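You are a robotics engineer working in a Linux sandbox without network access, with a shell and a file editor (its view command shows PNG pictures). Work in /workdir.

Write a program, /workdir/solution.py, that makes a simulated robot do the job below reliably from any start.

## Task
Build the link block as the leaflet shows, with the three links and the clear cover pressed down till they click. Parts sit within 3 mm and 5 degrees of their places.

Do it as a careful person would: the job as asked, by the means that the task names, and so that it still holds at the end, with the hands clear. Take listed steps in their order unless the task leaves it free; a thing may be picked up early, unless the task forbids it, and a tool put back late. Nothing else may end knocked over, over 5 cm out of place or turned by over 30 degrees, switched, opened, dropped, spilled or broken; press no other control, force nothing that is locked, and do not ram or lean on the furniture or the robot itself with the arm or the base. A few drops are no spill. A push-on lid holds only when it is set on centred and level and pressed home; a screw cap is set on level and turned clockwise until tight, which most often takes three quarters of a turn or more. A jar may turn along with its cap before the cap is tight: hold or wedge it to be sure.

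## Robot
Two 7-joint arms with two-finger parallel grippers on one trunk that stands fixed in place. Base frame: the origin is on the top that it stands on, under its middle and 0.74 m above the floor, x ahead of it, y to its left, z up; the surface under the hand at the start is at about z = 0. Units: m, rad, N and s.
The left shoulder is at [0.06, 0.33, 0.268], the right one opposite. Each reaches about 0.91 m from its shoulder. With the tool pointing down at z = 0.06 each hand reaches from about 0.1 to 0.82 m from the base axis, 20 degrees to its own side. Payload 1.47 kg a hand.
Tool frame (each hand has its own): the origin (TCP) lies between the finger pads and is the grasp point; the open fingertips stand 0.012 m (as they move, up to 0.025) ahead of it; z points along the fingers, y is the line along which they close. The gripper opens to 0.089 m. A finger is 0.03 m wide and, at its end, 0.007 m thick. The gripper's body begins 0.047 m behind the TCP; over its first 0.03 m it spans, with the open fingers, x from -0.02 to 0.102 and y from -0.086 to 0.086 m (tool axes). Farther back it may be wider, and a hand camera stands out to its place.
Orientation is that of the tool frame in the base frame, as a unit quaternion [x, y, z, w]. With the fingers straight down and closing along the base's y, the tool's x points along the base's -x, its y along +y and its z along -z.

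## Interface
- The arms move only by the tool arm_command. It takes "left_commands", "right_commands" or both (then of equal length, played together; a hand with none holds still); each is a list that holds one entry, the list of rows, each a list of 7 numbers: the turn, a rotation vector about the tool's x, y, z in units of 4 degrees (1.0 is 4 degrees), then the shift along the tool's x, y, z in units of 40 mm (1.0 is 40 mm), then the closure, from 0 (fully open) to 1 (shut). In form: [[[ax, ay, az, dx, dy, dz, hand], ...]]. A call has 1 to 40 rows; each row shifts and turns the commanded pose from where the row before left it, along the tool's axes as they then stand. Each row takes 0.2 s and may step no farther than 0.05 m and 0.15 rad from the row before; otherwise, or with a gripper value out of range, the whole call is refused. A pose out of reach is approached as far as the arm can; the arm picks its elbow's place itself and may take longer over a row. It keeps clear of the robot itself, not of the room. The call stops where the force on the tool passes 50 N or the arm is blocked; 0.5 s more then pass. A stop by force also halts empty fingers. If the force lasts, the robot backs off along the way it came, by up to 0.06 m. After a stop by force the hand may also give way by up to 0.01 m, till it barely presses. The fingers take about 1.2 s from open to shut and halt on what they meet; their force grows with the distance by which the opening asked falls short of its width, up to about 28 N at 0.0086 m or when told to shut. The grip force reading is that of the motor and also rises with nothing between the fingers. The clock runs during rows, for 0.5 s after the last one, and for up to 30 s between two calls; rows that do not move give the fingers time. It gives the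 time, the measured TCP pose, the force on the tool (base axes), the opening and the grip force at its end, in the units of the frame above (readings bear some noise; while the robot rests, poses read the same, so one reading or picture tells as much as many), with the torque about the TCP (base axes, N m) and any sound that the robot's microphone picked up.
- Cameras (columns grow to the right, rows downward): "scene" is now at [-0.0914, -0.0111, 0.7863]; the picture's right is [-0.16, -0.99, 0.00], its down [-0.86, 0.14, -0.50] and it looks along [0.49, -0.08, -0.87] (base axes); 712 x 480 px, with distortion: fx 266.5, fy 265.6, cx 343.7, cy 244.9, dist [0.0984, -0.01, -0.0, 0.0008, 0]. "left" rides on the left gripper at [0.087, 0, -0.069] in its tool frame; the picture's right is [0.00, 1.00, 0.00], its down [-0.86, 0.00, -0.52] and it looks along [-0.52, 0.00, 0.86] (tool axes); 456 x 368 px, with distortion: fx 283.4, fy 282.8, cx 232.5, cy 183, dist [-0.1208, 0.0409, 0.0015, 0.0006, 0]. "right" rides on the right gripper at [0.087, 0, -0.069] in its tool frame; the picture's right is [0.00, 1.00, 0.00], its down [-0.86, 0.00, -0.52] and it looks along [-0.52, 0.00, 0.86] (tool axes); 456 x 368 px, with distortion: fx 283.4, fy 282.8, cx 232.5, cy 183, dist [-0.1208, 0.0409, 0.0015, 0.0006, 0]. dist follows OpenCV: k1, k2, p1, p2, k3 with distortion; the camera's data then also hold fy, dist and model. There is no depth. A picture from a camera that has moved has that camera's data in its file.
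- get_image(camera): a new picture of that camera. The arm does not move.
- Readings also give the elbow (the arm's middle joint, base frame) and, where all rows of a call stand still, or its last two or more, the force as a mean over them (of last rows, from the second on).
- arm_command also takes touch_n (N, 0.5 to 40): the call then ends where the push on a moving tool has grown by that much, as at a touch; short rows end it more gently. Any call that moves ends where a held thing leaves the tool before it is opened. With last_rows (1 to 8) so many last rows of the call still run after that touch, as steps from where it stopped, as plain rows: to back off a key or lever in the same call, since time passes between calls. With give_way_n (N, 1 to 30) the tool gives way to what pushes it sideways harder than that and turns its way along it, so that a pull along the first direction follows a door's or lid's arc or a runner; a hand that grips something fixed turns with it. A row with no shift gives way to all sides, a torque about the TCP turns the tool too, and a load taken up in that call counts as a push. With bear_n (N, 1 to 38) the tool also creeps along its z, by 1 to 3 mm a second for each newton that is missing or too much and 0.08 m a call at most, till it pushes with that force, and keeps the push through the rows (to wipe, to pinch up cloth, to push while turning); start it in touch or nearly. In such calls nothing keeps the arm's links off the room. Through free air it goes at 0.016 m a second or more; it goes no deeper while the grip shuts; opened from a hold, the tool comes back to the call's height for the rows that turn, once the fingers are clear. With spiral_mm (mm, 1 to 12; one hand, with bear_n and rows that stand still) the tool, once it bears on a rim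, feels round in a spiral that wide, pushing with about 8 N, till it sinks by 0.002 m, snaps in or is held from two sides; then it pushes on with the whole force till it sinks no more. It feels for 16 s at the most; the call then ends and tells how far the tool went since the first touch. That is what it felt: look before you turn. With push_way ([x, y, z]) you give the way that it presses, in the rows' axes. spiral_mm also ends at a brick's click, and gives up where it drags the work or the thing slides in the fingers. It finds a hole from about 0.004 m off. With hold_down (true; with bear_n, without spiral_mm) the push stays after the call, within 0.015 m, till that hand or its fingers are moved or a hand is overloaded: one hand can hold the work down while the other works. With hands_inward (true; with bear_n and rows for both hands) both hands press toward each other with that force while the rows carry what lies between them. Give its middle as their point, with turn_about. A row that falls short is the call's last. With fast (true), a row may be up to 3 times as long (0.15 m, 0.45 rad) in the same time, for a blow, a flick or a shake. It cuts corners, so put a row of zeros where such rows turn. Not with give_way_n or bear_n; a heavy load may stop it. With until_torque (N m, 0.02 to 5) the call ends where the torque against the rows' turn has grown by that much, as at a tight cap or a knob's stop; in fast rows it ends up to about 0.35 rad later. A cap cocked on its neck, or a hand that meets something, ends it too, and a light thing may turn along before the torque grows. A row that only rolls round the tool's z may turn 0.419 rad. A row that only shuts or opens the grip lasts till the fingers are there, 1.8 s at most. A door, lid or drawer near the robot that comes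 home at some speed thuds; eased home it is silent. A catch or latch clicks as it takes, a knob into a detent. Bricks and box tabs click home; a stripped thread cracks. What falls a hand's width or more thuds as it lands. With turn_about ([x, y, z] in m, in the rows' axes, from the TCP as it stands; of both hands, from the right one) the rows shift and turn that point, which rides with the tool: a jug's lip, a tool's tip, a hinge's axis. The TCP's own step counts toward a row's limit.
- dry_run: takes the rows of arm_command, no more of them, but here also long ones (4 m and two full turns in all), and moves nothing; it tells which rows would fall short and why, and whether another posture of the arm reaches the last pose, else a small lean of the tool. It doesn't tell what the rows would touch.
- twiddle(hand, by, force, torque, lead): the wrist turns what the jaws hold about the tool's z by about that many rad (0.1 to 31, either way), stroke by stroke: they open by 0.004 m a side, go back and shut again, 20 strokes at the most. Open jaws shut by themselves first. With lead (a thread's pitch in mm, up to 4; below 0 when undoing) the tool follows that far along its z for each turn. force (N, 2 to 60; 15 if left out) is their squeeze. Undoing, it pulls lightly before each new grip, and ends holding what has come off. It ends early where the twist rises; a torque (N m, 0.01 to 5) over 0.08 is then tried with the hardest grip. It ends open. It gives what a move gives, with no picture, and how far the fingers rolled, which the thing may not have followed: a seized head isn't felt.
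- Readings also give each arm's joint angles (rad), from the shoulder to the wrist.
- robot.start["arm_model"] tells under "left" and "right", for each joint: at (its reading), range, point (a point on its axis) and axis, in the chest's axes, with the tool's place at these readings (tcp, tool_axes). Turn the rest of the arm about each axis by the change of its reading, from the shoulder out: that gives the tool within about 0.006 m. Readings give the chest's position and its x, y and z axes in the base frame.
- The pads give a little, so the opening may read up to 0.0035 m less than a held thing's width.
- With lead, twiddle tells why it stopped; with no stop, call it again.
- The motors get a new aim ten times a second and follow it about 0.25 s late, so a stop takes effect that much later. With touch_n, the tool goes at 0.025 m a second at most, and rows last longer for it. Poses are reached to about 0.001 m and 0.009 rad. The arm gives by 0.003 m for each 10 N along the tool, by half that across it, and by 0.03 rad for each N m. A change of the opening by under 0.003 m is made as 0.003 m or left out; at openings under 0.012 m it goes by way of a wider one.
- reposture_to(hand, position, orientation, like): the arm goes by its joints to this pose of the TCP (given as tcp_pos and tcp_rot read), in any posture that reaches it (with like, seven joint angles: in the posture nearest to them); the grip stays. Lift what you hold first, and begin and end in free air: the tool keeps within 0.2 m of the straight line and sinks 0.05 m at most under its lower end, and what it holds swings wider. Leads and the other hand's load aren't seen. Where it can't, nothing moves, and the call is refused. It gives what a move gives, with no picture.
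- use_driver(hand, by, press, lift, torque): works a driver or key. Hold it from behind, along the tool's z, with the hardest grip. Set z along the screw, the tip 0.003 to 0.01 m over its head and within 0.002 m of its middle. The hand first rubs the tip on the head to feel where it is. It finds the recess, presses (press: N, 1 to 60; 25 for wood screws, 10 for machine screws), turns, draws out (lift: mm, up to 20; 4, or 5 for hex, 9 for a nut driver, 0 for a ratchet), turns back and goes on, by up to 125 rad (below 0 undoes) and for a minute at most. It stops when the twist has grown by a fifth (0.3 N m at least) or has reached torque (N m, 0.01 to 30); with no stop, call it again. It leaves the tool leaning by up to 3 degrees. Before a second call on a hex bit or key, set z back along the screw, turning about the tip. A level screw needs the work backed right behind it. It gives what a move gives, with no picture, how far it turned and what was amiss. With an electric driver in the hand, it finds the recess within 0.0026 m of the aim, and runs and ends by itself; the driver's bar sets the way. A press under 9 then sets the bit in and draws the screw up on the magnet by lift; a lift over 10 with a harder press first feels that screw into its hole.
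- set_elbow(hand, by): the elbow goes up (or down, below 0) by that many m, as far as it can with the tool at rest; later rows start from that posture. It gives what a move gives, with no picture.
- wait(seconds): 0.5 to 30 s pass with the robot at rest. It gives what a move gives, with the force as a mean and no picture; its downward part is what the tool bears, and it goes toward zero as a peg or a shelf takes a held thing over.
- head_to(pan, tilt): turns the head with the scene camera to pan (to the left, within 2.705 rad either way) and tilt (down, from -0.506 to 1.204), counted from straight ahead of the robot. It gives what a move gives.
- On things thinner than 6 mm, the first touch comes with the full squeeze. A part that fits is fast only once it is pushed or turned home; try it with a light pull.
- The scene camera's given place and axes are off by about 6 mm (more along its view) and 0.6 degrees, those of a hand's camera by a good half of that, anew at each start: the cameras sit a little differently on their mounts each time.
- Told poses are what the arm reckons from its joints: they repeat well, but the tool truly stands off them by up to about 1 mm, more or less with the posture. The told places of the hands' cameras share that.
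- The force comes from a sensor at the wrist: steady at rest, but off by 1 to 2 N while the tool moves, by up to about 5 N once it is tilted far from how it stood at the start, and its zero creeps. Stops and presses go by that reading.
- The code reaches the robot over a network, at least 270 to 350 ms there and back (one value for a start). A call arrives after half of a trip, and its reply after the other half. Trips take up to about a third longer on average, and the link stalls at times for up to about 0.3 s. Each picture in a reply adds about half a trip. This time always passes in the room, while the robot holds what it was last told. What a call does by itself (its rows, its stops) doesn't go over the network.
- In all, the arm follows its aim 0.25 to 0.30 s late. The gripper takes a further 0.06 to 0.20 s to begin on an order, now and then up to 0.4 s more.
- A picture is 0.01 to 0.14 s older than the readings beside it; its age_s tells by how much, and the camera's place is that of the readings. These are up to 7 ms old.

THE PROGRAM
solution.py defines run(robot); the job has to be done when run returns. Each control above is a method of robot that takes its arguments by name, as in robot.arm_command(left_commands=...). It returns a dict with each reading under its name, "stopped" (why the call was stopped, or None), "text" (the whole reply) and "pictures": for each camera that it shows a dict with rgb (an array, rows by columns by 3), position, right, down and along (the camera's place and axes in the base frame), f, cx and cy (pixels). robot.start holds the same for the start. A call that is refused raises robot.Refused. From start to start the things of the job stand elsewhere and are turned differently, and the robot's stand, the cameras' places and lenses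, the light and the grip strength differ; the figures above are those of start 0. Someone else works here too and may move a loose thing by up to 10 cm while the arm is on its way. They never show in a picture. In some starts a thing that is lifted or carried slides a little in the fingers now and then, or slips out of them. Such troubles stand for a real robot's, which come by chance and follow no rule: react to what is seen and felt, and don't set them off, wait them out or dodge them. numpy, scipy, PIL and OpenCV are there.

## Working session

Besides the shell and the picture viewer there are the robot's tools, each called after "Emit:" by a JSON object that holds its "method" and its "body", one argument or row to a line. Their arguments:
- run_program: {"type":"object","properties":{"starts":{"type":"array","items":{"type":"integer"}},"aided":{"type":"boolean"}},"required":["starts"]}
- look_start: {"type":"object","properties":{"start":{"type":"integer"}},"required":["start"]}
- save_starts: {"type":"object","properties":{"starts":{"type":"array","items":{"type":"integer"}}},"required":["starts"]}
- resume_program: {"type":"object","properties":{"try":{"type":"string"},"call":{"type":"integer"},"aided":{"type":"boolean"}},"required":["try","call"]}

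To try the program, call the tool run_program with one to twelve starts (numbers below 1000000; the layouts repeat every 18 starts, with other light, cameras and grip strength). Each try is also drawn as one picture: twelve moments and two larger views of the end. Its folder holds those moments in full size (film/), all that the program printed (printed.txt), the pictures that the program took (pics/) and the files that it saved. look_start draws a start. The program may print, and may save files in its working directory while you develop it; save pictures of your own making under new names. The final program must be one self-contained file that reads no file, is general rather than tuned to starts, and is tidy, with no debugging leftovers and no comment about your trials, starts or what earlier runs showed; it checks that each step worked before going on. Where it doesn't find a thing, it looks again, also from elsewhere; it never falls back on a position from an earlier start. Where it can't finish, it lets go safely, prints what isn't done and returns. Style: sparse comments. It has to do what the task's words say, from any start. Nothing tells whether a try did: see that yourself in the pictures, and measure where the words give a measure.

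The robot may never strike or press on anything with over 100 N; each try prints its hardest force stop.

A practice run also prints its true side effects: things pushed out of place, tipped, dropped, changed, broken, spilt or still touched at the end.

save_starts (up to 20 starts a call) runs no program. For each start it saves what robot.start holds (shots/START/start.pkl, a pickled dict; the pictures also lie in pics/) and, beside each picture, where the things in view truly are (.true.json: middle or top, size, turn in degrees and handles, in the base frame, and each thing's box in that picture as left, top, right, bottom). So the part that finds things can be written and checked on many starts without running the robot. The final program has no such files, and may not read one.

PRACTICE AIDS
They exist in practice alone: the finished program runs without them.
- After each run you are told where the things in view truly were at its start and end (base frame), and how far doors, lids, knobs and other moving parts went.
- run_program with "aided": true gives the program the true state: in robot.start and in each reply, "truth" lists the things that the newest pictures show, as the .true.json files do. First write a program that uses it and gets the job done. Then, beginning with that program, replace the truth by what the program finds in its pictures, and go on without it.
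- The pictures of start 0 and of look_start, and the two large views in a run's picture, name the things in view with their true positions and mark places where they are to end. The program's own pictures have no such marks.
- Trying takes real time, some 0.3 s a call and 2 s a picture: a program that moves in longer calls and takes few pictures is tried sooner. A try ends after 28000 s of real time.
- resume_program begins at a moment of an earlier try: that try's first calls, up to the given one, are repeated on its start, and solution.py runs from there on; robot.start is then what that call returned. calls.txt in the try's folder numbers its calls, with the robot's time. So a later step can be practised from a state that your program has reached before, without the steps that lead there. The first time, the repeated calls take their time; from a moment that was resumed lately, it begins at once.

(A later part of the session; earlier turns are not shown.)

```bash
cd /workdir; cp tmp/final_041.py solution.py; cat dev/p4_arm.py
```

```text
# ---------------------------------------------------------------- arms

FULL_WIDTH = 0.0888
FOOT_RADIUS = 0.077
BERTH = 0.01  # further room for the foot once the arm has held back from it
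SAG = 0.008  # how far a load may slide down between the fingers
WORKING_RANGE = np.array([(-2.2, 2.2), (-2, 2), (-1.8, 1.8), (0, 3.2), (-2.3, 2.3), (-0.9, 3), (-3.1, 3.1)])
CAMERA_MOUNT = shift(0.087, 0, -0.069) @ turn("y", -31.2) @ turn("z", 90)


def fingertip(width):
    return math.sqrt(0.055 ** 2 - (width / 2 - 0.0092) ** 2) - 0.0295


def hand_spheres(width):
    """Spheres (x, y, z, radius) that fill the gripper; the fingers come first."""
    half, tip = width / 2 / MM, fingertip(width) / MM
    one_side = [(x, half + 3.5, tip - z, 3.7) for x in (-11.7, -4, 4, 11.7) for z in (3.3, 11, 19, 28, 37)]
    one_side += [(x, half + 9, tip - z, 4) for x in (-4.5, 4.5) for z in (11, 20, 30)]
    one_side += [(x, half + 11, tip - 46, 9) for x in (-6, 6)]
    one_side += [(0, half + 24, tip - 58, 10), (0, 46 + 0.6 * half, tip - 70 - 0.15 * half, 13)]
    one_side += [(0, 35, -67, 23), (0, 26, -100, 31)]
    middle = [(0, 0, -68, 23), (0, 0, -100, 33), (0, 0, -140, 44), (-42, 0, -96, 20), (-42, 0, -116, 20),
              (87, 0, -76, 22), (58, 0, -100, 13)]
    return np.array([(x, side * y, z, r) for x, y, z, r in one_side for side in (-1, 1)] + middle) * MM


def clearance(spheres, blocks, floor=0.0):
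    """Least room between spheres (..., n, 4) and convex blocks (k, 6, 4) or the floor."""
    room = spheres[..., 2] - floor
    if len(blocks):
        outside = spheres[..., :3] @ blocks[..., :3].reshape(-1, 3).T + blocks[..., 3].ravel()
        room = np.minimum(room, outside.reshape(*room.shape, -1, 6).max(-1).min(-1))
    return (room - spheres[..., 3]).min(-1)


def carried(poses, spheres):
    poses = np.asarray(poses)
    centres = spheres[:, :3] @ poses[:, :3, :3].transpose(0, 2, 1) + poses[:, None, :3, 3]
    return np.concatenate([centres, np.broadcast_to(spheres[:, 3:], (*centres.shape[:2], 1))], -1)


def sphere_gap(first, second):
    distance = np.linalg.norm(first[..., None, :3] - second[:, :3], axis=-1)
    return (distance - first[..., None, 3] - second[:, 3]).min((-1, -2))


def line(start, end, step=0.045, degrees=8.0, long_way=False):
    """Poses from start to end; the tool rolls about its own axis while that axis swings."""
    relative = inverse(start) @ end
    axis = np.cross(UP, relative[:3, 2])
    swing = unit(axis) * math.atan2(np.linalg.norm(axis), relative[2, 2])
    roll = heading((spin(-swing) @ relative)[:3, 0])
    if long_way:
        roll -= math.copysign(360, roll)
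    way = end[:3, 3] - start[:3, 3]
    sweep = math.hypot(roll, math.degrees(np.linalg.norm(swing)))
    count = max(1, math.ceil(np.linalg.norm(way) / step), math.ceil(sweep / degrees))
    return [shift(*way * t) @ start @ spin(swing * t) @ turn("z", roll * t) for t in np.arange(1, count + 1) / count]


def polyline(poses, **options):
    return [pose for a, b in zip(poses, poses[1:]) for pose in line(a, b, **options)]


def between(first, second):
    return np.linspace(first, second, max(6, int(abs(second - first).max() / 0.06)))


class Arm:
    """One arm: its kinematics, its readings and its plain moves."""

    def __init__(self, robot, name):
        self.robot, self.name = robot, name
        start = robot.start
        model = start["arm_model"][name]
        chest = shift(*start["chest position"])
        chest[:3, :3] = np.array(start["chest axes"]).T
        self.zero = np.array(model["at"])
        self.limits = np.clip(model["range"], WORKING_RANGE[:, :1], WORKING_RANGE[:, 1:])
        self.points = apply(chest, model["point"])
        self.axes = unit(np.array(model["axis"]) @ chest[:3, :3].T)
        self.twists = np.zeros((7, 4, 4))
        self.twists[:, :3, :3] = np.cross(np.eye(3), self.axes[:, None])
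        self.twists[:, :3, 3] = np.cross(self.points, self.axes)
        self.rest = shift(*model["tcp"])
        self.rest[:3, :3] = Rotation.from_matrix(np.array(model["tool_axes"]).T).as_matrix()
        self.rest = chest @ self.rest
        self.foot = self.points[0, :2]
        self.side = math.copysign(1, self.foot[1])
        self.camera_fix = np.eye(4)
        self.other = self.mat = None
        self.held = self.grip = None
        self.misses = 0
        self.refused = []
        self.crowded, self.berth = False, 0.0
        self.closure = 0.0
        self.heard = ""
        self.read(start)
        self.aim = self.pose
        self.parking = 0.3, 0.57 * self.side, 0.32
        self.parked = self.postures(pointing_down(self.parking))[0]

    def read(self, reply):
        name = self.name
        self.pose = shift(*reply[name + "_tcp_pos"])
        self.pose[:3, :3] = Rotation.from_quat(reply[name + "_tcp_rot"]).as_matrix()
        self.joints = np.array(reply[name + "_joint angles"])
        self.width = reply[name + "_gripper_width"]
        self.force = np.array(reply[name + "_ft_force"])
        self.torque = np.array(reply[name + "_ft_torque"])  # DEV

    def chain(self, joints):
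        """Tool poses, joint points and joint axes for many postures."""
        angles = (np.atleast_2d(joints) - self.zero)[..., None, None]
        links = np.eye(4) + np.sin(angles) * self.twists + (1 - np.cos(angles)) * (self.twists @ self.twists)
        for i in range(1, 7):
            links[:, i] = links[:, i - 1] @ links[:, i]
        points = (links[..., :3, :3] @ self.points[..., None])[..., 0] + links[..., :3, 3]
        axes = (links[..., :3, :3] @ self.axes[..., None])[..., 0]
        return links[:, 6] @ self.rest, points, axes

    def solve(self, goal, joints, rounds):
        """Moves postures to the goal by least joint motion, as the arm itself does."""
        joints = np.array(joints, float, ndmin=2)
        for left in range(rounds, -1, -1):
            tools, points, axes = self.chain(joints)
            error = np.hstack([goal[:3, 3] - tools[:, :3, 3], rotvec(goal @ tools.transpose(0, 2, 1))])
            reached = abs(error).max(1) < 5e-4
            if reached.all() or not left:
                return joints, reached
            jacobian = np.concatenate([np.cross(axes, tools[:, None, :3, 3] - points), axes], 2)
            square = jacobian.transpose(0, 2, 1) @ jacobian + 2e-5 * np.eye(6)
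            step = (jacobian @ np.linalg.solve(square, error[..., None]))[..., 0]
            joints += step * np.minimum(1, 0.5 / np.maximum(abs(step).max(1, keepdims=True), 1e-9))

    def trace(self, joints, poses):
        """Postures along a path of rows, or None if the arm cannot follow it freely."""
        out, least = [joints], min(0.04, self.slack(joints) - 0.01)
        for pose in poses:
            joints, reached = self.solve(pose, joints, 4)
            if not reached[0] or self.slack(joints[0]) < least or abs(joints[0] - out[-1]).max() > 0.5:
                return None
            out.append(joints[0])
        return np.array(out)

    def slack(self, joints):
        """How far postures are within the working range; the wrist bends backward only while it is hardly rolled."""
        wrist = np.maximum(joints[..., 5] - 0.1, 1.0 - abs(joints[..., 4]))
        return np.minimum(wrist, np.minimum(joints - self.limits[:, 0], self.limits[:, 1] - joints).min(-1))

    def strain(self, joints):
        """How poor postures are: a low elbow, a joint near its end, a straight elbow or wrist."""
        joints = np.atleast_2d(joints)
        elbow = self.chain(joints)[1][:, 3, 2]
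        return (8 * np.maximum(0, 0.48 - elbow) + 5 * np.maximum(0, 0.25 - self.slack(joints))
                + 3 * np.maximum(0, 0.9 - joints[:, 3]) + 1.5 * np.maximum(0, 0.45 - joints[:, 5]))

    def postures(self, goal):
        """Postures that reach the goal, the best first."""
        bearing = math.radians(heading(goal[:2, 3] - self.foot)) * self.axes[0, 2]
        seeds = [(bearing - 0.8 * twist, -0.4, twist, 2.3, roll, bend, 0)
                 for twist in (-0.9, -0.4, 0, 0.4, 0.9) for roll, bend in ((0, 1), (1.4, 1), (-1.4, 1), (0, -0.4))]
        joints, reached = self.solve(goal, seeds, 18)
        joints[:, 0::2] = wrap(joints[:, 0::2], 2 * math.pi)
        joints = joints[reached & (self.slack(joints) > 0.06)]
        cost = self.strain(joints) + 0.3 * abs(joints[:, 2]) + 0.1 * abs(joints[:, 0])
        return joints[np.argsort(cost)]

    def body(self, joints, width):
        """Spheres of the arm's links and of its hand."""
        tools, points, _ = self.chain(joints)
        shoulder, elbow, wrist, flange = (points[:, i] for i in (1, 3, 4, 6))
        centres = [shoulder, 0.5 * (shoulder + elbow), elbow, 0.7 * elbow + 0.3 * wrist, 0.35 * elbow + 0.65 * wrist,
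                   wrist, flange - 0.09 * tools[:, :3, 2], flange - 0.035 * tools[:, :3, 2]]
        radii = np.tile([[0.105], [0.14], [0.105], [0.085], [0.075], [0.07], [0.055], [0.05]], (len(tools), 1, 1))
        return np.concatenate([np.stack(centres, 1), radii], -1), carried(tools, hand_spheres(width))

    def trunk_room(self, spheres, berth=0.0):
        """Room between spheres and both arms' feet and the camera mast; a berth widens the feet above their flange."""
        rooms = []
        for centre, radius, top in ((self.foot, FOOT_RADIUS, 0.3), (self.other.foot, FOOT_RADIUS, 0.3),
                                    ((-0.03, 0.0), 0.075, 0.8)):
            beside = np.linalg.norm(spheres[..., :2] - centre, axis=-1)
            rooms.append(np.hypot(beside, np.maximum(0, spheres[..., 2] - top)) - radius - spheres[..., 3])
        return (np.min(rooms, 0) - berth * ramp(abs(spheres[..., 2] - 0.07), 0.05, 0.04)).min(-1)

    def fits(self, joints, blocks, margin, width=None, other=None):
        """Whether all postures keep the arm and its load clear; other is the second arm's posture."""
        links, hand = self.body(joints, self.width if width is None else width)
        if self.trunk_room(hand).min() < 0 or self.trunk_room(links[:, 5:]).min() < -0.02:
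            return False
        if clearance(links, blocks).min() < 0.01 or clearance(hand, blocks).min() < margin:
            return False
        if other is not None:
            their_links, their_hand = (part[0] for part in self.other.body(other, self.other.width))
            if min(sphere_gap(links, their_links).min() - 0.006, sphere_gap(links, their_hand).min(),
                   sphere_gap(hand, their_links).min(), sphere_gap(hand, their_hand).min()) < 0.008:
                return False
        return True

    def send(self, poses, **options):
        """Plays rows through the poses and returns the last reply."""
        for first in range(0, len(poses), 40):
            rows = []
            for pose in poses[first:first + 40]:
                step = inverse(self.aim) @ pose
                rows.append([*map(float, np.degrees(rotvec(step)) / 4), *map(float, step[:3, 3] / 0.04),
                             self.closure])
                self.aim = pose
            try:
                reply = self.robot.arm_command(**{self.name + "_commands": [rows]}, **options)
            except self.robot.Refused as refusal:
                raise Trouble(f"the {self.name} arm refused a move: {refusal}") from None
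            self.take_in(reply, bool(options))
            if reply["stopped"]:
                break
        return reply

    def take_in(self, reply, pressed=False):
        self.read(reply)
        self.other.read(reply)
        self.heard += str(reply.get("heard") or "")
        self.crowded = "meet the robot's body" in reply["text"]
        self.berth = max(self.berth, BERTH * self.crowded)
        distance, angle = gap(self.aim, self.pose)
        if pressed or reply["stopped"] or distance > 2 * MM or angle > 1.2:
            self.aim = self.pose

    def follow(self, poses):
        reply = self.send(poses)
        goal = shift(*BERTH * self.crowded * unit(poses[-1][:2, 3] - self.foot)) @ poses[-1]
        if not reply["stopped"] and 2 * MM < gap(goal, self.pose)[0] < (0.06 if self.crowded else 0.03):
            reply = self.send(line(self.aim, goal))
        if reply["stopped"] or gap(goal, self.pose)[0] > 0.012:
            raise Trouble(f"the {self.name} hand did not get where it should: {reply['stopped']}")

    def move(self, *poses, step=0.045):
        self.follow(polyline([self.aim, *poses], step=step))

    def repose(self, joints, goal=None):
        goal = self.chain(joints)[0][0] if goal is None else goal
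        try:
            reply = self.robot.reposture_to(
                hand=self.name, position=goal[:3, 3].tolist(), like=joints.tolist(),
                orientation=Rotation.from_matrix(goal[:3, :3]).as_quat().tolist())
        except self.robot.Refused:
            note('REFUSED', self.joints.round(2).tolist(), joints.round(2).tolist())  # DEV
            self.refused += [joints, self.joints] if len(self.refused) > 1 else [joints]
            return False
        self.aim = goal
        self.take_in(reply)
        if reply["stopped"]:
            raise Trouble(f"the {self.name} arm was stopped: {reply['stopped']}")
        return True

    def set_width(self, width):
        self.closure = float(np.clip(1 - width / FULL_WIDTH, 0, 1))
        return self.send([self.aim])

    def feel(self, newtons, *poses):
        """Goes slowly through the poses from where the tool really is; tells whether it met something."""
        self.aim = self.pose
        return bool(self.send(polyline([self.aim, *poses], step=0.005), touch_n=newtons)["stopped"])

    def press(self, newtons, rows=6, way=(), **options):
        """Bears straight down, along the way if one is given and then for some rows on the spot."""
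        poses = [*way, *[way[-1] if way else self.aim] * rows]
        return self.send(poses, bear_n=newtons, push_way=(-self.aim[2, :3]).tolist(), **options)

    def load(self):
        """What the hand holds, placed in the room: a list of one thing or none."""
        return [Thing(self.held.kind, self.pose @ self.held.pose)] if self.held else []

    def check_hold(self):
        if self.held and self.width < 0.5 * self.grip.width:
            name, self.held = self.held.kind.name, None
            raise Trouble(f"the {name} has left the fingers")

    def look(self):
        return View(self.robot.get_image(camera=self.name)["pictures"][self.name], self)

    # Travel

    def passable(self, joints, blocks):
        if not self.fits(joints, blocks, 0.008, other=self.other.joints):
            return False
        if not self.held:
            return True
        load = carried(self.chain(joints)[0] @ self.held.pose, self.held.kind.filling)
        return (min(clearance(load, blocks).min(), clearance(load - (0, 0, SAG, 0), blocks).min()) > 0.008
                and self.trunk_room(load).min() > -0.006)

    def goes_on(self, joints, goal, onward, strain=9.0):
        trace = self.trace(joints, polyline([goal, *onward]))
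        return (trace is not None and self.strain(trace).max() < strain
                and self.fits(trace, np.zeros((0, 6, 4)), -1.0))

    def effort(self, poses, blocks, width, alone=True):
        """The strain of following the poses in a good posture; infinite if there is none."""
        for joints in self.postures(poses[0])[:5]:
            trace = self.trace(joints, polyline(poses))
            if trace is not None and self.fits(trace, blocks, -1.0, width, self.other.parked if alone else None):
                return self.strain(trace).max()
        return math.inf

    def row_way(self, goal, onward, blocks):
        """A path of rows to the goal that is clear and ends in a good posture."""
        low = max(self.aim[2, 3], goal[2, 3])
        for height in (None, low, low + 0.04, low + 0.1):
            ends = [pose if height is None else raised(pose, height - pose[2, 3]) for pose in (self.aim, goal)]
            for long_way in (False, True):
                poses = line(*ends, long_way=long_way)
                if ends[0][2, 3] > self.aim[2, 3] + MM:
                    poses = line(self.aim, ends[0]) + poses
                if ends[1][2, 3] > goal[2, 3] + MM:
                    poses += line(ends[1], goal)
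                trace = self.trace(self.joints, poses) if len(poses) < 40 else None
                if trace is None:
                    continue
                limit = max(0.5, self.strain(self.joints)[0] + 0.1) if len(poses) < 8 else 0.5
                if (self.strain(trace[-1])[0] < limit and self.passable(trace[1:], blocks)
                        and self.goes_on(trace[-1], goal, onward, limit + 0.5)):
                    return poses
        return None

    def swing_ok(self, first, second, blocks):
        """Whether the straight way in joint space is clear and stays near the tool's straight line."""
        if any(min(abs(first - joints).max(), abs(second - joints).max()) < 0.03 for joints in self.refused):
            return False
        joints = between(first, second)
        places = self.chain(joints)[0][:, :3, 3]
        straight = np.linspace(places[0], places[-1], len(places))
        return (joints[:, 5].min() > 0.35 and np.linalg.norm(places - straight, axis=1).max() < 0.17
                and places[:, 2].min() > min(places[0, 2], places[-1, 2]) - 0.04
                and self.passable(joints[1:], blocks))

    def lifted(self, joints, blocks):
        """Clear steps up and toward the middle of the arm's range, each with the posture that it leads to."""
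        pose = self.chain(joints)[0][0]
        outward = backed(pose, 0.15)[:2, 3] - self.foot
        pull = unit(outward) * (np.clip(np.linalg.norm(outward), 0.28, 0.38) - np.linalg.norm(outward))
        high = max(0.12, 0.34 - pose[2, 3])
        level = spin(unit(np.cross(UP, pose[:3, 2])) * math.acos(min(1, -pose[2, 2])))
        upright = shift(*pose[:3, 3]) @ level @ shift(*-pose[:3, 3])
        options = [([], joints)]
        for steps in ([shift(z=0.06)], [shift(*pull, 0.03)], [shift(z=0.06), shift(*pull, 0.09)],
                      [shift(z=0.11), shift(*pull, high)], [shift(z=0.06), shift(*pull, 0.12) @ upright]):
            trace = self.trace(joints, polyline([pose] + [step @ pose for step in steps]))
            if trace is not None and self.passable(trace[1:], blocks):
                options.append((steps, trace[-1]))
        return options

    def swing(self, goal, target, blocks):
        """Goes to the target posture: rows out, joint moves across, rows in. False if there is no way."""
        def routes(first, last):
            mean = (first + last) / 2
            high = np.array([mean[0] + 0.8 * mean[2], -0.42, 0, 2.05, 0, 1.45, mean[6]])
            return [first, last], [first, mean, last], [first, high, last]

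        ends = self.lifted(target, blocks)
        for _ in range(5):
            starts = self.lifted(self.joints, blocks)
            pairs = sorted(itertools.product(range(len(starts)), range(len(ends))), key=sum)
            ways = ((starts[i][0], stops, ends[j][0]) for i, j in pairs for stops in routes(starts[i][1], ends[j][1]))
            for out, stops, into in ways:
                if all(self.swing_ok(a, b, blocks) for a, b in zip(stops, stops[1:])):
                    break
            else:
                return False
            if out:
                self.move(*[step @ self.aim for step in out])
            poses = [step @ goal for step in into[::-1]] + [goal]
            if all(self.repose(joints) for joints in stops[1:-1]) and self.repose(stops[-1], poses[0]):
                if into:
                    self.move(*poses[1:])
                return True
        return False

    def travel(self, goal, blocks, onward=()):
        """Goes through free air to the goal, in a posture from which the onward poses can be followed."""
        self.refused = []
        poses = self.row_way(goal, onward, blocks)
        if poses:
            return self.follow(poses)
        postures = self.postures(goal)
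        cost = 0.4 * np.arange(len(postures)) ** 0.5 + 0.3 * abs(postures - self.joints).max(1, initial=0)
        for target in postures[np.argsort(cost + self.strain(postures))][:12]:
            if (self.goes_on(target, goal, onward) and self.passable(target, blocks)
                    and self.swing(goal, target, blocks)):
                return
        raise NoWay(f"the {self.name} hand finds no clear way")
```

```bash
cd /workdir; sed -n 1,450p dev/p5_job.py
```

```text
# ---------------------------------------------------------------- grips

class Grip:
    """The tool's pose in a part's frame: the fingers come along way, close along across, and reach to the point."""

    def __init__(self, point, way, across, width, lean, offset, cost, room, narrow=False):
        frame = shift(*np.array(point) * MM)
        frame[:3, :3] = np.array([np.cross(across, way), across, way]).T
        corner = 0.015 if lean < 0 else -0.015
        self.width, self.opening = width * MM, (width + room) * MM
        self.pose = (frame @ shift(corner * (1 - abs(lean) / 45) + offset * MM) @ turn("y", lean)
                     @ shift(-corner, 0, -fingertip(self.width)))
        self.tag = f"{'TSB'[int(way[2]) + 1]}{width:.0f}{'+' if sum(across) > 0 else '-'}" + (f"/{lean}" if lean else "") + (f"o{offset}" if offset else "") + (f"n{np.round(point).astype(int).tolist()}" if narrow else "") + "r" * (room == 9)  # DEV
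        self.narrow = narrow
        self.from_top = way[2] < 0 and abs(lean) < 40 and not narrow
        self.cost = cost + abs(lean) / 25 + abs(offset) / 12 + 4 * (not self.from_top)


def grips(points, way, across, width, leans=(0, -15, 15, -30, 30), offsets=(0,), cost=0.0, room=16):
    """Grips with the camera on either side; those from the side also come from the opposite one."""
    mirrors = [(1, 1, 1)] + [(-1, -1, 1)] * bool(points[0] or points[1] or not way[2])
    return [Grip(np.multiply(points, mirror), way * mirror, side * across, width, lean, offset, cost, room)
            for mirror in mirrors for side in (1, -1) for lean in leans for offset in offsets]


@functools.cache
def narrow_grips(kind):
    """Shallow grips from all sides, for a part that has fallen between other things."""
    found = []
    choices = (X, -X, Y, -Y, Z, -Z), range(0, 360, 15), range(-36, 37, 4), (8, 14)
    for across, angle, offset, depth in itertools.product(*choices):
        way = apply(spin(across * math.radians(angle)), np.roll(across, 1))
        axes = np.array([np.cross(across, way), across, way])
        points = (kind.points - kind.middle) @ axes.T / MM
        points = points[abs(points[:, 0] - offset) < 16.5]
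        if kind is COVER or not len(points):
            continue
        tip = points[:, 2].min() + depth
        half = points[points[:, 2] < tip + 1.5, 1].max()
        touched = points[(abs(points[:, 0] - offset) < 13) & (points[:, 2] < tip - 2) & (points[:, 1] > half - 0.3)]
        span = np.linalg.norm(np.ptp(touched, axis=0)) if len(touched) else 0
        if span > 5:
            lever = np.linalg.norm(touched.mean(0)[::2])
            found.append(Grip(kind.middle / MM + (offset, 0, tip) @ axes, way, across, 2 * half, 0, 0,
                              1 + lever / span + 8 / depth, 8, narrow=True))
    return found


X, Y, Z = np.eye(3)
GRIPS = {
    TERMINAL: (grips((0, 0, 34), -Z, Y, 16.4, (0, -15, 15), (0, -7, 7))
               + grips((0, 0, 37.5), -Z, X, 12, (0, -15, 15), (0, -7, 7), 0.5)
               + grips((0, 0, 28), -Z, Y, 16.4, (-30, 30, -38, 38), (0, -6, 6, -12, 12))
               + grips((0, 0, 28), -Z, X, 14.1, (-30, 30, -38, 38), (0, -6, 6, -12, 12), 0.5)
               + grips((5, 0, 9), X, Y, 14) + grips((0, 5, 9), Y, X, 14)
               + grips((0, 0, 18), Z, X, 14) + grips((0, 0, 18), Z, Y, 14)),
    LINK: (grips((0, 0, 20), -Z, X, 14) + grips((5, 0, 10), X, Y, 62)
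           + grips((5, 0, 37), X, Y, 44, cost=1) + grips((0, 0, 14), Z, X, 3)),
    BARRIER: (grips((0, 0, 64), -Z, X, 4) + grips((0, 0, 64), -Z, X, 4, cost=1.5, room=9)
              + grips((1.8, 0, 30), X, Y, 68)),
    COVER: (grips((0, 0, 92), -Z, X, 27.2, (0,)) + grips((0, 0, 92), -Z, Y, 27.2, (0,))
            + grips((0, 0, 88), -Z, X, 27.2, (-45, 45, -55, 55)) + grips((0, 0, 88), -Z, Y, 27.2, (-45, 45, -55, 55))
            + grips((82, 0, 26), Z, X, 2.5, (-45, 45, -35, 35, -55, 55), cost=2))}

# The leaflet's parts in its order, placed in the base's frame; the label is on the -y side.
STEPS = ([Thing(TERMINAL, flat(x * MM, y * MM, 0.012, 90)) for x, y in HOLES]
         + [Thing(LINK, shift(x * MM, 0, 0.048)) for x in (-52, 0, 52)]
         + [Thing(BARRIER, shift(x * MM, 0, 0.012)) for x in (-26, 26)] + [Thing(COVER, shift(0, 0, 0.0085))])
RIM = {TERMINAL: 0.016, LINK: 0.014, BARRIER: 0.016, COVER: 0.0195}
CLICKING = LINK, COVER
STATIONS = ((0.26, 0.05, 0.33, 0, -12), (0.28, 0.3, 0.33, 0, -12), (0.3, 0.42, 0.3, -90, -10),
            (0.32, 0.05, 0.33, 180, -10), (0.32, 0.3, 0.33, 180, -10))
STANDOFF = 0.06


def on_table(point):
    return 0.1 < point[0] < 0.55 and abs(point[1]) < 0.55


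def cheapest(options, extra):
    """The (cost, item) that costs least once the slowly computed extra is added."""
    best = math.inf, None
    for cost, item in sorted(options, key=lambda option: option[0]):
        if cost >= best[0]:
            break
        best = min(best, (cost + extra(*item), item), key=lambda option: option[0])
    return best


def tightness(arm, poses, width, blocks):
    """A cost for how narrowly the hand passes along the poses; infinite if it does not."""
    if poses[0][2, 2] > -0.4:
        return math.inf
    spheres = carried([poses[0], *polyline(poses, step=0.015)], hand_spheres(width))
    rooms = clearance(spheres, blocks)
    if rooms[0] < 0.0085 or rooms.min() < 0.0005 or arm.trunk_room(spheres, arm.berth).min() < 0:
        return math.inf
    return max(0.0, 1.5 - clearance(spheres, blocks, -1.0).min() / 0.005)


def path_cost(arm, poses, width, blocks):
    cost = tightness(arm, poses, width, blocks)
    return cost if cost == math.inf else cost + arm.effort(poses, blocks, width)


@functools.cache
def partners(kind, grip):
    """The grips from the top with which the other hand can take over a part so held."""
    if kind is COVER or grip.narrow:
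        return []
    hand = np.vstack([carried([grip.pose], hand_spheres(grip.width + extra))[0] for extra in (0, 0.012)])

    def room(other):
        return sphere_gap(carried([other.pose, backed(other.pose, 0.03)], hand_spheres(other.opening)), hand).min()

    return [other for other in GRIPS[kind] if other.from_top and other.cost < 1 and room(other) > 0.004]


def meetings(giver, relative, place):
    """Poses of the giver's tool at the place, with costs, such that the other tool comes from its own side."""
    along = unit(Z - relative[:3, 2])
    up = -(Z + relative[:3, 2])
    up = unit(up if np.linalg.norm(up) > 0.1 else np.cross(Y, along))
    frame = np.eye(4)
    frame[:3, :3] = np.array([along, np.cross(up, along), up]).T
    return [(abs(yaw) / 60 + abs(roll) / 90, flat(*place, yaw - 90 * giver.side) @ turn("x", roll) @ inverse(frame))
            for yaw in (0, -30, 30, -60, 60) for roll in (0, -30, 30, -60, 60, -90, 90)]


def pinched(grip, part, tool, kind):
    """The part's pose in the tool's frame once the pads have centred it and laid it flat between them."""
    error = inverse(grip.pose) @ inverse(part) @ tool
    twist = rotvec(error) * (1 if kind is COVER else Y)
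    return inverse(grip.pose @ shift(*error[:3, 3] * (1, 0, 1)) @ spin(twist))


# ---------------------------------------------------------------- the job

class Job:
    def __init__(self, robot):
        self.arms = left, right = Arm(robot, "left"), Arm(robot, "right")
        left.other, right.other = right, left
        self.pillars = [Thing(PILLAR, shift(*arm.foot)) for arm in self.arms]
        self.furniture, self.loose, self.fitted, self.mirages = [], [], [], []
        self.base = None
        self.calibrated, self.stale, self.disturbed = False, True, False
        self.surveys = 0
        self.tries = collections.Counter()

    @property
    def todo(self):
        return [step for step in STEPS if step not in self.fitted]

    def things(self, but=None):
        fitted = [Thing(step.kind, self.base.pose @ step.pose) for step in self.fitted]
        things = [*self.pillars, *self.furniture, self.base, *fitted, *self.loose]
        return [thing for thing in things if thing and thing is not but]

    def blocks(self, but=None):
        if not self.base:
            return np.array([box((450, 800), (-450, 300), (0, 270)).planes, box((0, 800), 800, (0, 130)).planes])
        return np.array([block for thing in self.things(but) if thing.kind is not PILLAR for block in thing.blocks])

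    def holder(self):
        return next((arm for arm in self.arms if arm.held), None)

    # Getting about

    def visit(self, arm, poses):
        """Goes to the first of the poses that can be reached; tells whether there was one."""
        blocks = np.array([*self.blocks(), *(thing.block for thing in arm.other.load())])
        for pose in poses:
            try:
                arm.travel(pose, blocks)
                return True
            except NoWay:
                pass
        return False

    def park(self, arm):
        if np.linalg.norm(arm.pose[:3, 3] - arm.parking) > 0.03:
            yaws = heading(-arm.pose[:3, 0]), 0, arm.side * 90, 180
            self.visit(arm, [pointing_down(arm.parking, yaw) for yaw in yaws])

    def withdraw(self, arm):
        """Takes the hand straight up, or else straight back, until it and its load are clear of everything."""
        blocks = self.blocks()
        for way, distance in itertools.product((raised, backed), (0, 0.025, 0.05, 0.08, 0.12)):
            poses = line(arm.aim, way(arm.aim, distance))
            trace = arm.trace(arm.joints, poses)
            if trace is not None and arm.passable(trace[-1], blocks):
                if distance:
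                    arm.follow(poses)
                return

    def look_around(self, arm, point, height, first_yaw=0.0):
        """Up to three pictures from over the point, with the camera on different sides."""
        self.park(arm.other)
        views = []
        way = 90 if math.cos(math.radians(first_yaw + 90)) > 0 else -90
        outward = shift(*0.06 * unit(point[:2] - arm.foot))
        for index in range(4):
            pose = pointing_down((*point[:2], height), first_yaw + way * index) @ shift(-0.01 if index % 2 else 0.02)
            poses = pose, raised(pose, 0.05), outward @ pose, shift(-0.05, 0, 0.03) @ pose
            if len(views) < 3 and self.visit(arm, poses):
                views.append(arm.look())
        return views

    # Seeing

    def survey(self):
        """Looks over the whole table with both hands and finds everything that is not yet fitted."""
        views = []
        dx, dy, dyaw = ((0, 0, 0), (-0.02, 0.06, 35), (0.01, -0.06, -35))[self.surveys % 3]
        self.surveys += 1
        for arm in self.arms:
            self.park(arm.other)
            for x, y, z, yaw, lean in STATIONS:
                y += dy + 0.1 * (arm.side < 0 and y > 0.1)
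                if self.visit(arm, [pointing_down((x + dx, arm.side * y, z), arm.side * (yaw + dyaw), lean)]):
                    views.append(arm.look())
        if len(views) < 3:
            raise Trouble("the hands cannot get to look at the table")
        self.find_base(views)
        settled = [part.middle for part in self.loose if not part.doubtful]
        self.loose = []
        wanted, hunches = self.todo[0].kind, []
        seats = [self.base.pose @ step.pose for step in self.todo if step.kind is wanted]
        for kind in RESTS:
            if self.missing(kind) > 0:
                known = [thing for thing in self.things() if thing.kind is not COVER]
                clear, faint = find(kind, views, known, self.missing(kind), seats if kind is wanted else ())
                self.loose += sorted(clear, key=self.letdowns)[:self.missing(kind)]
                if kind is wanted and self.missing(kind) > 0:
                    area = self.base.middle[:2] - 0.1, self.base.middle[:2] + 0.1
                    faint[1:1] = [Thing(kind, pose) for _, pose in tumbled(kind, views, self.things(), 1, area)]
                    hunches = sorted(faint, key=self.letdowns)[:3]
        for part in self.loose:
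            moved = not any(np.linalg.norm(part.middle - middle) < 0.006 for middle in settled)
            part.doubtful = part.kind is COVER or part.pose[2, 2] < 0.98 or self.surveys > 1 and moved
        note('survey', [(t.kind.name[0] + '?' * bool(t.doubtful), round(t.score, 2), (t.middle * 1000).round().tolist(), round(angle_between(t.pose[:3, 2], UP))) for t in self.loose])  # DEV
        while self.missing(wanted) > 0 and hunches:
            self.loose.append(hunches.pop(0))
            self.examine(self.nearest(self.loose[-1]), self.loose[-1])
        self.stale, self.disturbed = False, bool(self.fitted)

    def missing(self, kind):
        """How many parts of the kind are neither fitted, nor held, nor known to lie about."""
        known = self.loose + [arm.held for arm in self.arms if arm.held]
        return sum(step.kind is kind for step in self.todo) - sum(part.kind is kind for part in known)

    def letdowns(self, part):
        return sum(np.linalg.norm(part.middle - middle) < 0.03 for middle in self.mirages)

    def nearest(self, part):
        return min(self.arms, key=lambda arm: np.linalg.norm(part.middle[:2] - arm.foot))

    def examine(self, arm, part):
        """Finds from close by how the part lies; forgets it if it is not there."""
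        height = part.middle[2] + 0.14
        views = part.views[arm] = self.look_around(arm, part.middle, height)
        if len(views) < 3:
            views = views + self.look_around(arm.other, part.middle, height)
        DUMP(part, views, self)  # DEV
        score, pose = identify(part, views, self.things(part)) if len(views) > 1 else (SURE[part.kind], part.pose)
        note('  examined', part.kind.name, len(views), round(score, 2), pose is not None and (delta(part.pose, pose), (apply(pose, part.kind.middle) * 1000).round().tolist(), pose[2, :3].round(2).tolist()))  # DEV
        if score < SURE[part.kind]:
            self.loose.remove(part)
            self.mirages.append(part.middle)
            self.stale = True
        else:
            part.pose = pose

    def find_base(self, views):
        leaflet = find_large(LEAFLET, views, self.pillars, 1)
        boards = find_large(BOARD, views, self.pillars + leaflet, 2)
        starts = [pose for _, pose in guesses(BASE, views, self.pillars + leaflet, 4)]
        if not leaflet or not starts:
            raise Trouble("the leaflet or the base is not to be seen")
        self.furniture = leaflet + boards
        if not self.calibrated:
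            self.base = Thing(BASE, starts[0])
            self.calibrate(views)
        last = self.base.pose
        starts = [pose if pose[:3, 0] @ last[:3, 0] > 0 else pose @ turn("z", 180) for pose in starts]
        self.base.pose = self.fit_base([last, *starts], views, self.pillars + leaflet)
        refine(boards, views, (5, 5, 0, 0, 0, 2), (6, 3, 2, 1.5), self.things())

    def fit_base(self, starts, views, others):
        score, pose = best_fit(assembly(self.fitted), starts, views, (4, 4, 0, 0, 0, 2), others,
                               lambda *fit: support(*fit, both_ways=True))
        note('  base', delta(self.base.pose, pose), round(score, 2))  # DEV
        if score < 0.38:
            raise Trouble("the base does not show clearly")
        return pose

    def calibrate(self, views):
        """Finds from the base how each hand's camera sits on its mount, and which side bears the label."""
        close = []
        things = [self.base] + [thing for thing in self.furniture if thing.kind is BOARD]
        others = [thing for thing in self.things() if thing not in things]
        freedom = dict(spread=(10, 10, 0, 0, 0, 3), others=others, lens=(4, 4, 8, 0.5, 0.5, 0.5))
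        for arm in self.arms[::-1]:
            arm.camera_fix = np.eye(4)
            own = [view for view in views if view.arm is arm]
            if len(own) < 2:
                raise Trouble(f"the {arm.name} hand cannot get to look at the table")
            refine(things, own, reaches=(10, 6, 3), **freedom)
            near = self.look_around(arm, self.base.middle, 0.13, heading(self.base.pose[:3, 1]))
            refine(things, own + near, reaches=(6, 3, 2, 1.5), **freedom)
            note('calibrated', arm.name, fixstr(arm.camera_fix), len(near), near and support(self.base, near))  # DEV
            if len(near) < 2 or support(self.base, near) < 0.5:
                raise Trouble("the base does not show clearly")
            close += near
        contrast = label_contrast(self.base, close + views)
        note('label', contrast)  # DEV
        if contrast < 0:
            self.base.pose = self.base.pose @ turn("z", 180)
        self.calibrated = True

    def check_base(self, *views):
        """Measures the base anew from close by; its row of like parts is also tried one step on."""
        last = self.base.pose
        starts = around(last, 0.006) + [last @ shift(x) for x in (-0.052, 0.052)]
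        loads = [load for arm in self.arms for load in arm.load()] if len(views) < 2 else []
        pose = self.fit_base(starts, views, self.pillars + self.loose + loads)
        if gap(last, pose)[0] > 0.012:
            raise Trouble("the base is not where it was")
        self.base.pose = pose

    def check_load(self, arm):
        """Lets the other hand see from the side how the part that hangs over the base has slid between the fingers."""
        (part,), toward = arm.load(), heading(self.base.middle[:2] - arm.other.foot)
        options = []
        for side, skew, lean in itertools.product((0, 180), (0, -20, 20, -40, 40), (25, 5)):
            yaw = heading(arm.pose[:3, 1]) + side + skew
            pose = pointing_down((0, 0, 0), yaw, lean)
            pose = shift(*part.middle - 0.03 * UP - apply(pose @ CAMERA_MOUNT, 0.27 * Z)) @ pose
            options.append((abs(skew) + 0.2 * abs(wrap(yaw - toward)) - lean, pose))
        options.sort(key=lambda option: option[0])
        if not self.visit(arm.other, [pose for _, pose in options]):
            return
        view, own = arm.other.look(), self.base.pose
        self.check_base(view)
        tool = self.base.pose @ inverse(own) @ arm.pose
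        self.base.pose = own
        starts = [raised(turned(tool, 0.018 * Z, turn("y", angle)) @ arm.held.pose, -slide)
                  for angle in range(-24, 25, 6) for slide in (0, 0.006)]
        score, pose = best_fit(part.kind, starts, [view], (6, 0.2, 6, 0, 10, 0), self.things(), axes=tool[:3, :3])
        note('  load', delta(tool @ arm.held.pose, pose, tool), round(score, 2), round(wrap(heading(view.pose[:3, 2]) - heading(arm.pose[:3, 1]), 180)))  # DEV
        if score > SURE[part.kind]:
            arm.held.pose = inverse(tool) @ pose

    def check_part(self, part, views):
        spread = (3, 3, 2, 2, 2, 4) if len(views) > 2 else (3, 3, 0, 0, 0, 8)
        score, pose = best_fit(part.kind, around(part.pose, 0.004), views, spread, self.things(part))
        note('  part', delta(part.pose, pose), round(score, 2))  # DEV
        if score < 0.9 * SURE[part.kind]:
            raise Trouble(f"the {part.kind.name} is not where it was")
        part.pose = pose

    def in_seat(self, part, seat):
        error = inverse(self.base.pose @ seat) @ part.pose
        return (np.linalg.norm(apply(error, part.kind.middle) - part.kind.middle) < 0.003
                and angle_between(error[:3, 2], UP) < 6 and abs(wrap(heading(error[:3, 0]), 180)) < 10)

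    def adopt(self, step):
        """Tells whether a loose part proves to sit in the step's seat; it then no longer counts as loose."""
        for part in self.loose[:]:
            if part.kind is step.kind and part.kind not in CLICKING and self.in_seat(part, step.pose):
                if not part.views:
                    self.examine(self.nearest(part), part)
                if part in self.loose and self.in_seat(part, step.pose):
                    self.loose.remove(part)
                    return True
        return False

    def check_seated(self, step, views):
        """Tells whether the step's part shows in its seat; if not, it counts as loose and gets a closer look."""
        kind, seat = step.kind, self.base.pose @ step.pose
        starts = [raised(seat, height) for height in (0, 0.005, 0.01)] + variants(kind, seat) * (len(views) > 1)
        score, pose = best_fit(kind, starts, views, (0.3, 0.3, 2, 0, 0, 4 * (kind is TERMINAL)), self.things())
        note('  seated', delta(starts[0], pose, self.base.pose), round(score, 2))  # DEV
        if score > SURE[kind] and self.in_seat(Thing(kind, pose), step.pose):
            return True
        self.loose.append(Thing(kind, seat))
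        self.examine(views[0].arm, self.loose[-1])
        return self.adopt(step)

    def inspect(self):
        """Looks at the base from close by and takes back each step whose unclamped part has left its seat."""
        arm = self.holder() or self.nearest(self.base)
        views = self.look_around(arm, self.base.middle, 0.15, heading(self.base.pose[:3, 1]))
        if len(views) < 2:
            views = self.look_around(arm.other, self.base.middle, 0.15, heading(self.base.pose[:3, 1]))
        self.disturbed = False
        if len(views) < 2:
            raise NoWay("the hands cannot get to look at the base")
        note('inspect', len(views))  # DEV
        self.check_base(*views)
        clamped = [step.pose[0, 3] for step in self.fitted if step.kind is LINK]
        for step in [step for step in self.fitted if step.pose[0, 3] not in clamped]:
            self.fitted.remove(step)
            if self.check_seated(step, views):
                self.fitted.append(step)

    def off_base(self, point):
        """How far the point lies beside the base; below 0 if it is over it."""
        return (abs(apply(inverse(self.base.pose), point)[:2]) - BASE.high[:2]).max()

    def strays(self):
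        """The loose parts that lie on the base."""
        return [part for part in self.loose if self.off_base(part.middle) < 0]

    # Choosing

    def seat_way(self, arm, grip, seat):
        """The cost of bringing a part so gripped to its seat, and the better way round to do it."""
        if not grip.from_top:
            return math.inf, None
        blocks, options = self.blocks(), []
        for angle in (0, 180):
            place = seat @ turn("z", angle)
            tool = self.base.pose @ place @ grip.pose
            path = [raised(tool, self.hover(place)), tool]
            twist = 0.002 * gap(arm.pose, tool)[1]
            options.append((twist + tightness(arm, path, grip.width + 0.003, blocks), (path, place)))
        cost, choice = cheapest(options, lambda path, place: arm.effort(path, blocks, grip.width))
        return cost, choice and choice[1]

    def hover(self, seat):
        """How far over its seat a part hangs clear of all that is fitted."""
        tops = [step.pose[2, 3] + step.kind.high[2] for step in self.fitted]
        return max([0.05, *tops]) + SAG + 0.015 - seat[2, 3]

    def onward_cost(self, arm, grip, kind, seat):
        """What it takes to get a part so gripped toward the seat; with no seat, to set it down."""
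        if seat is not None and grip.from_top:
            return min(4.0, self.seat_way(arm, grip, seat)[0])
        if seat is not None and partners(kind, grip):
            return 0.0
        return 1.0 + self.resting_way(arm, Thing(kind, inverse(grip.pose)), grip)[0]

    def choose(self, parts, seat, grips_for=GRIPS.get):
        """The cost and the (arm, part, grip) that serve best for the seat."""
        options = []
        for part in parts:
            blocks = self.blocks(part)
```

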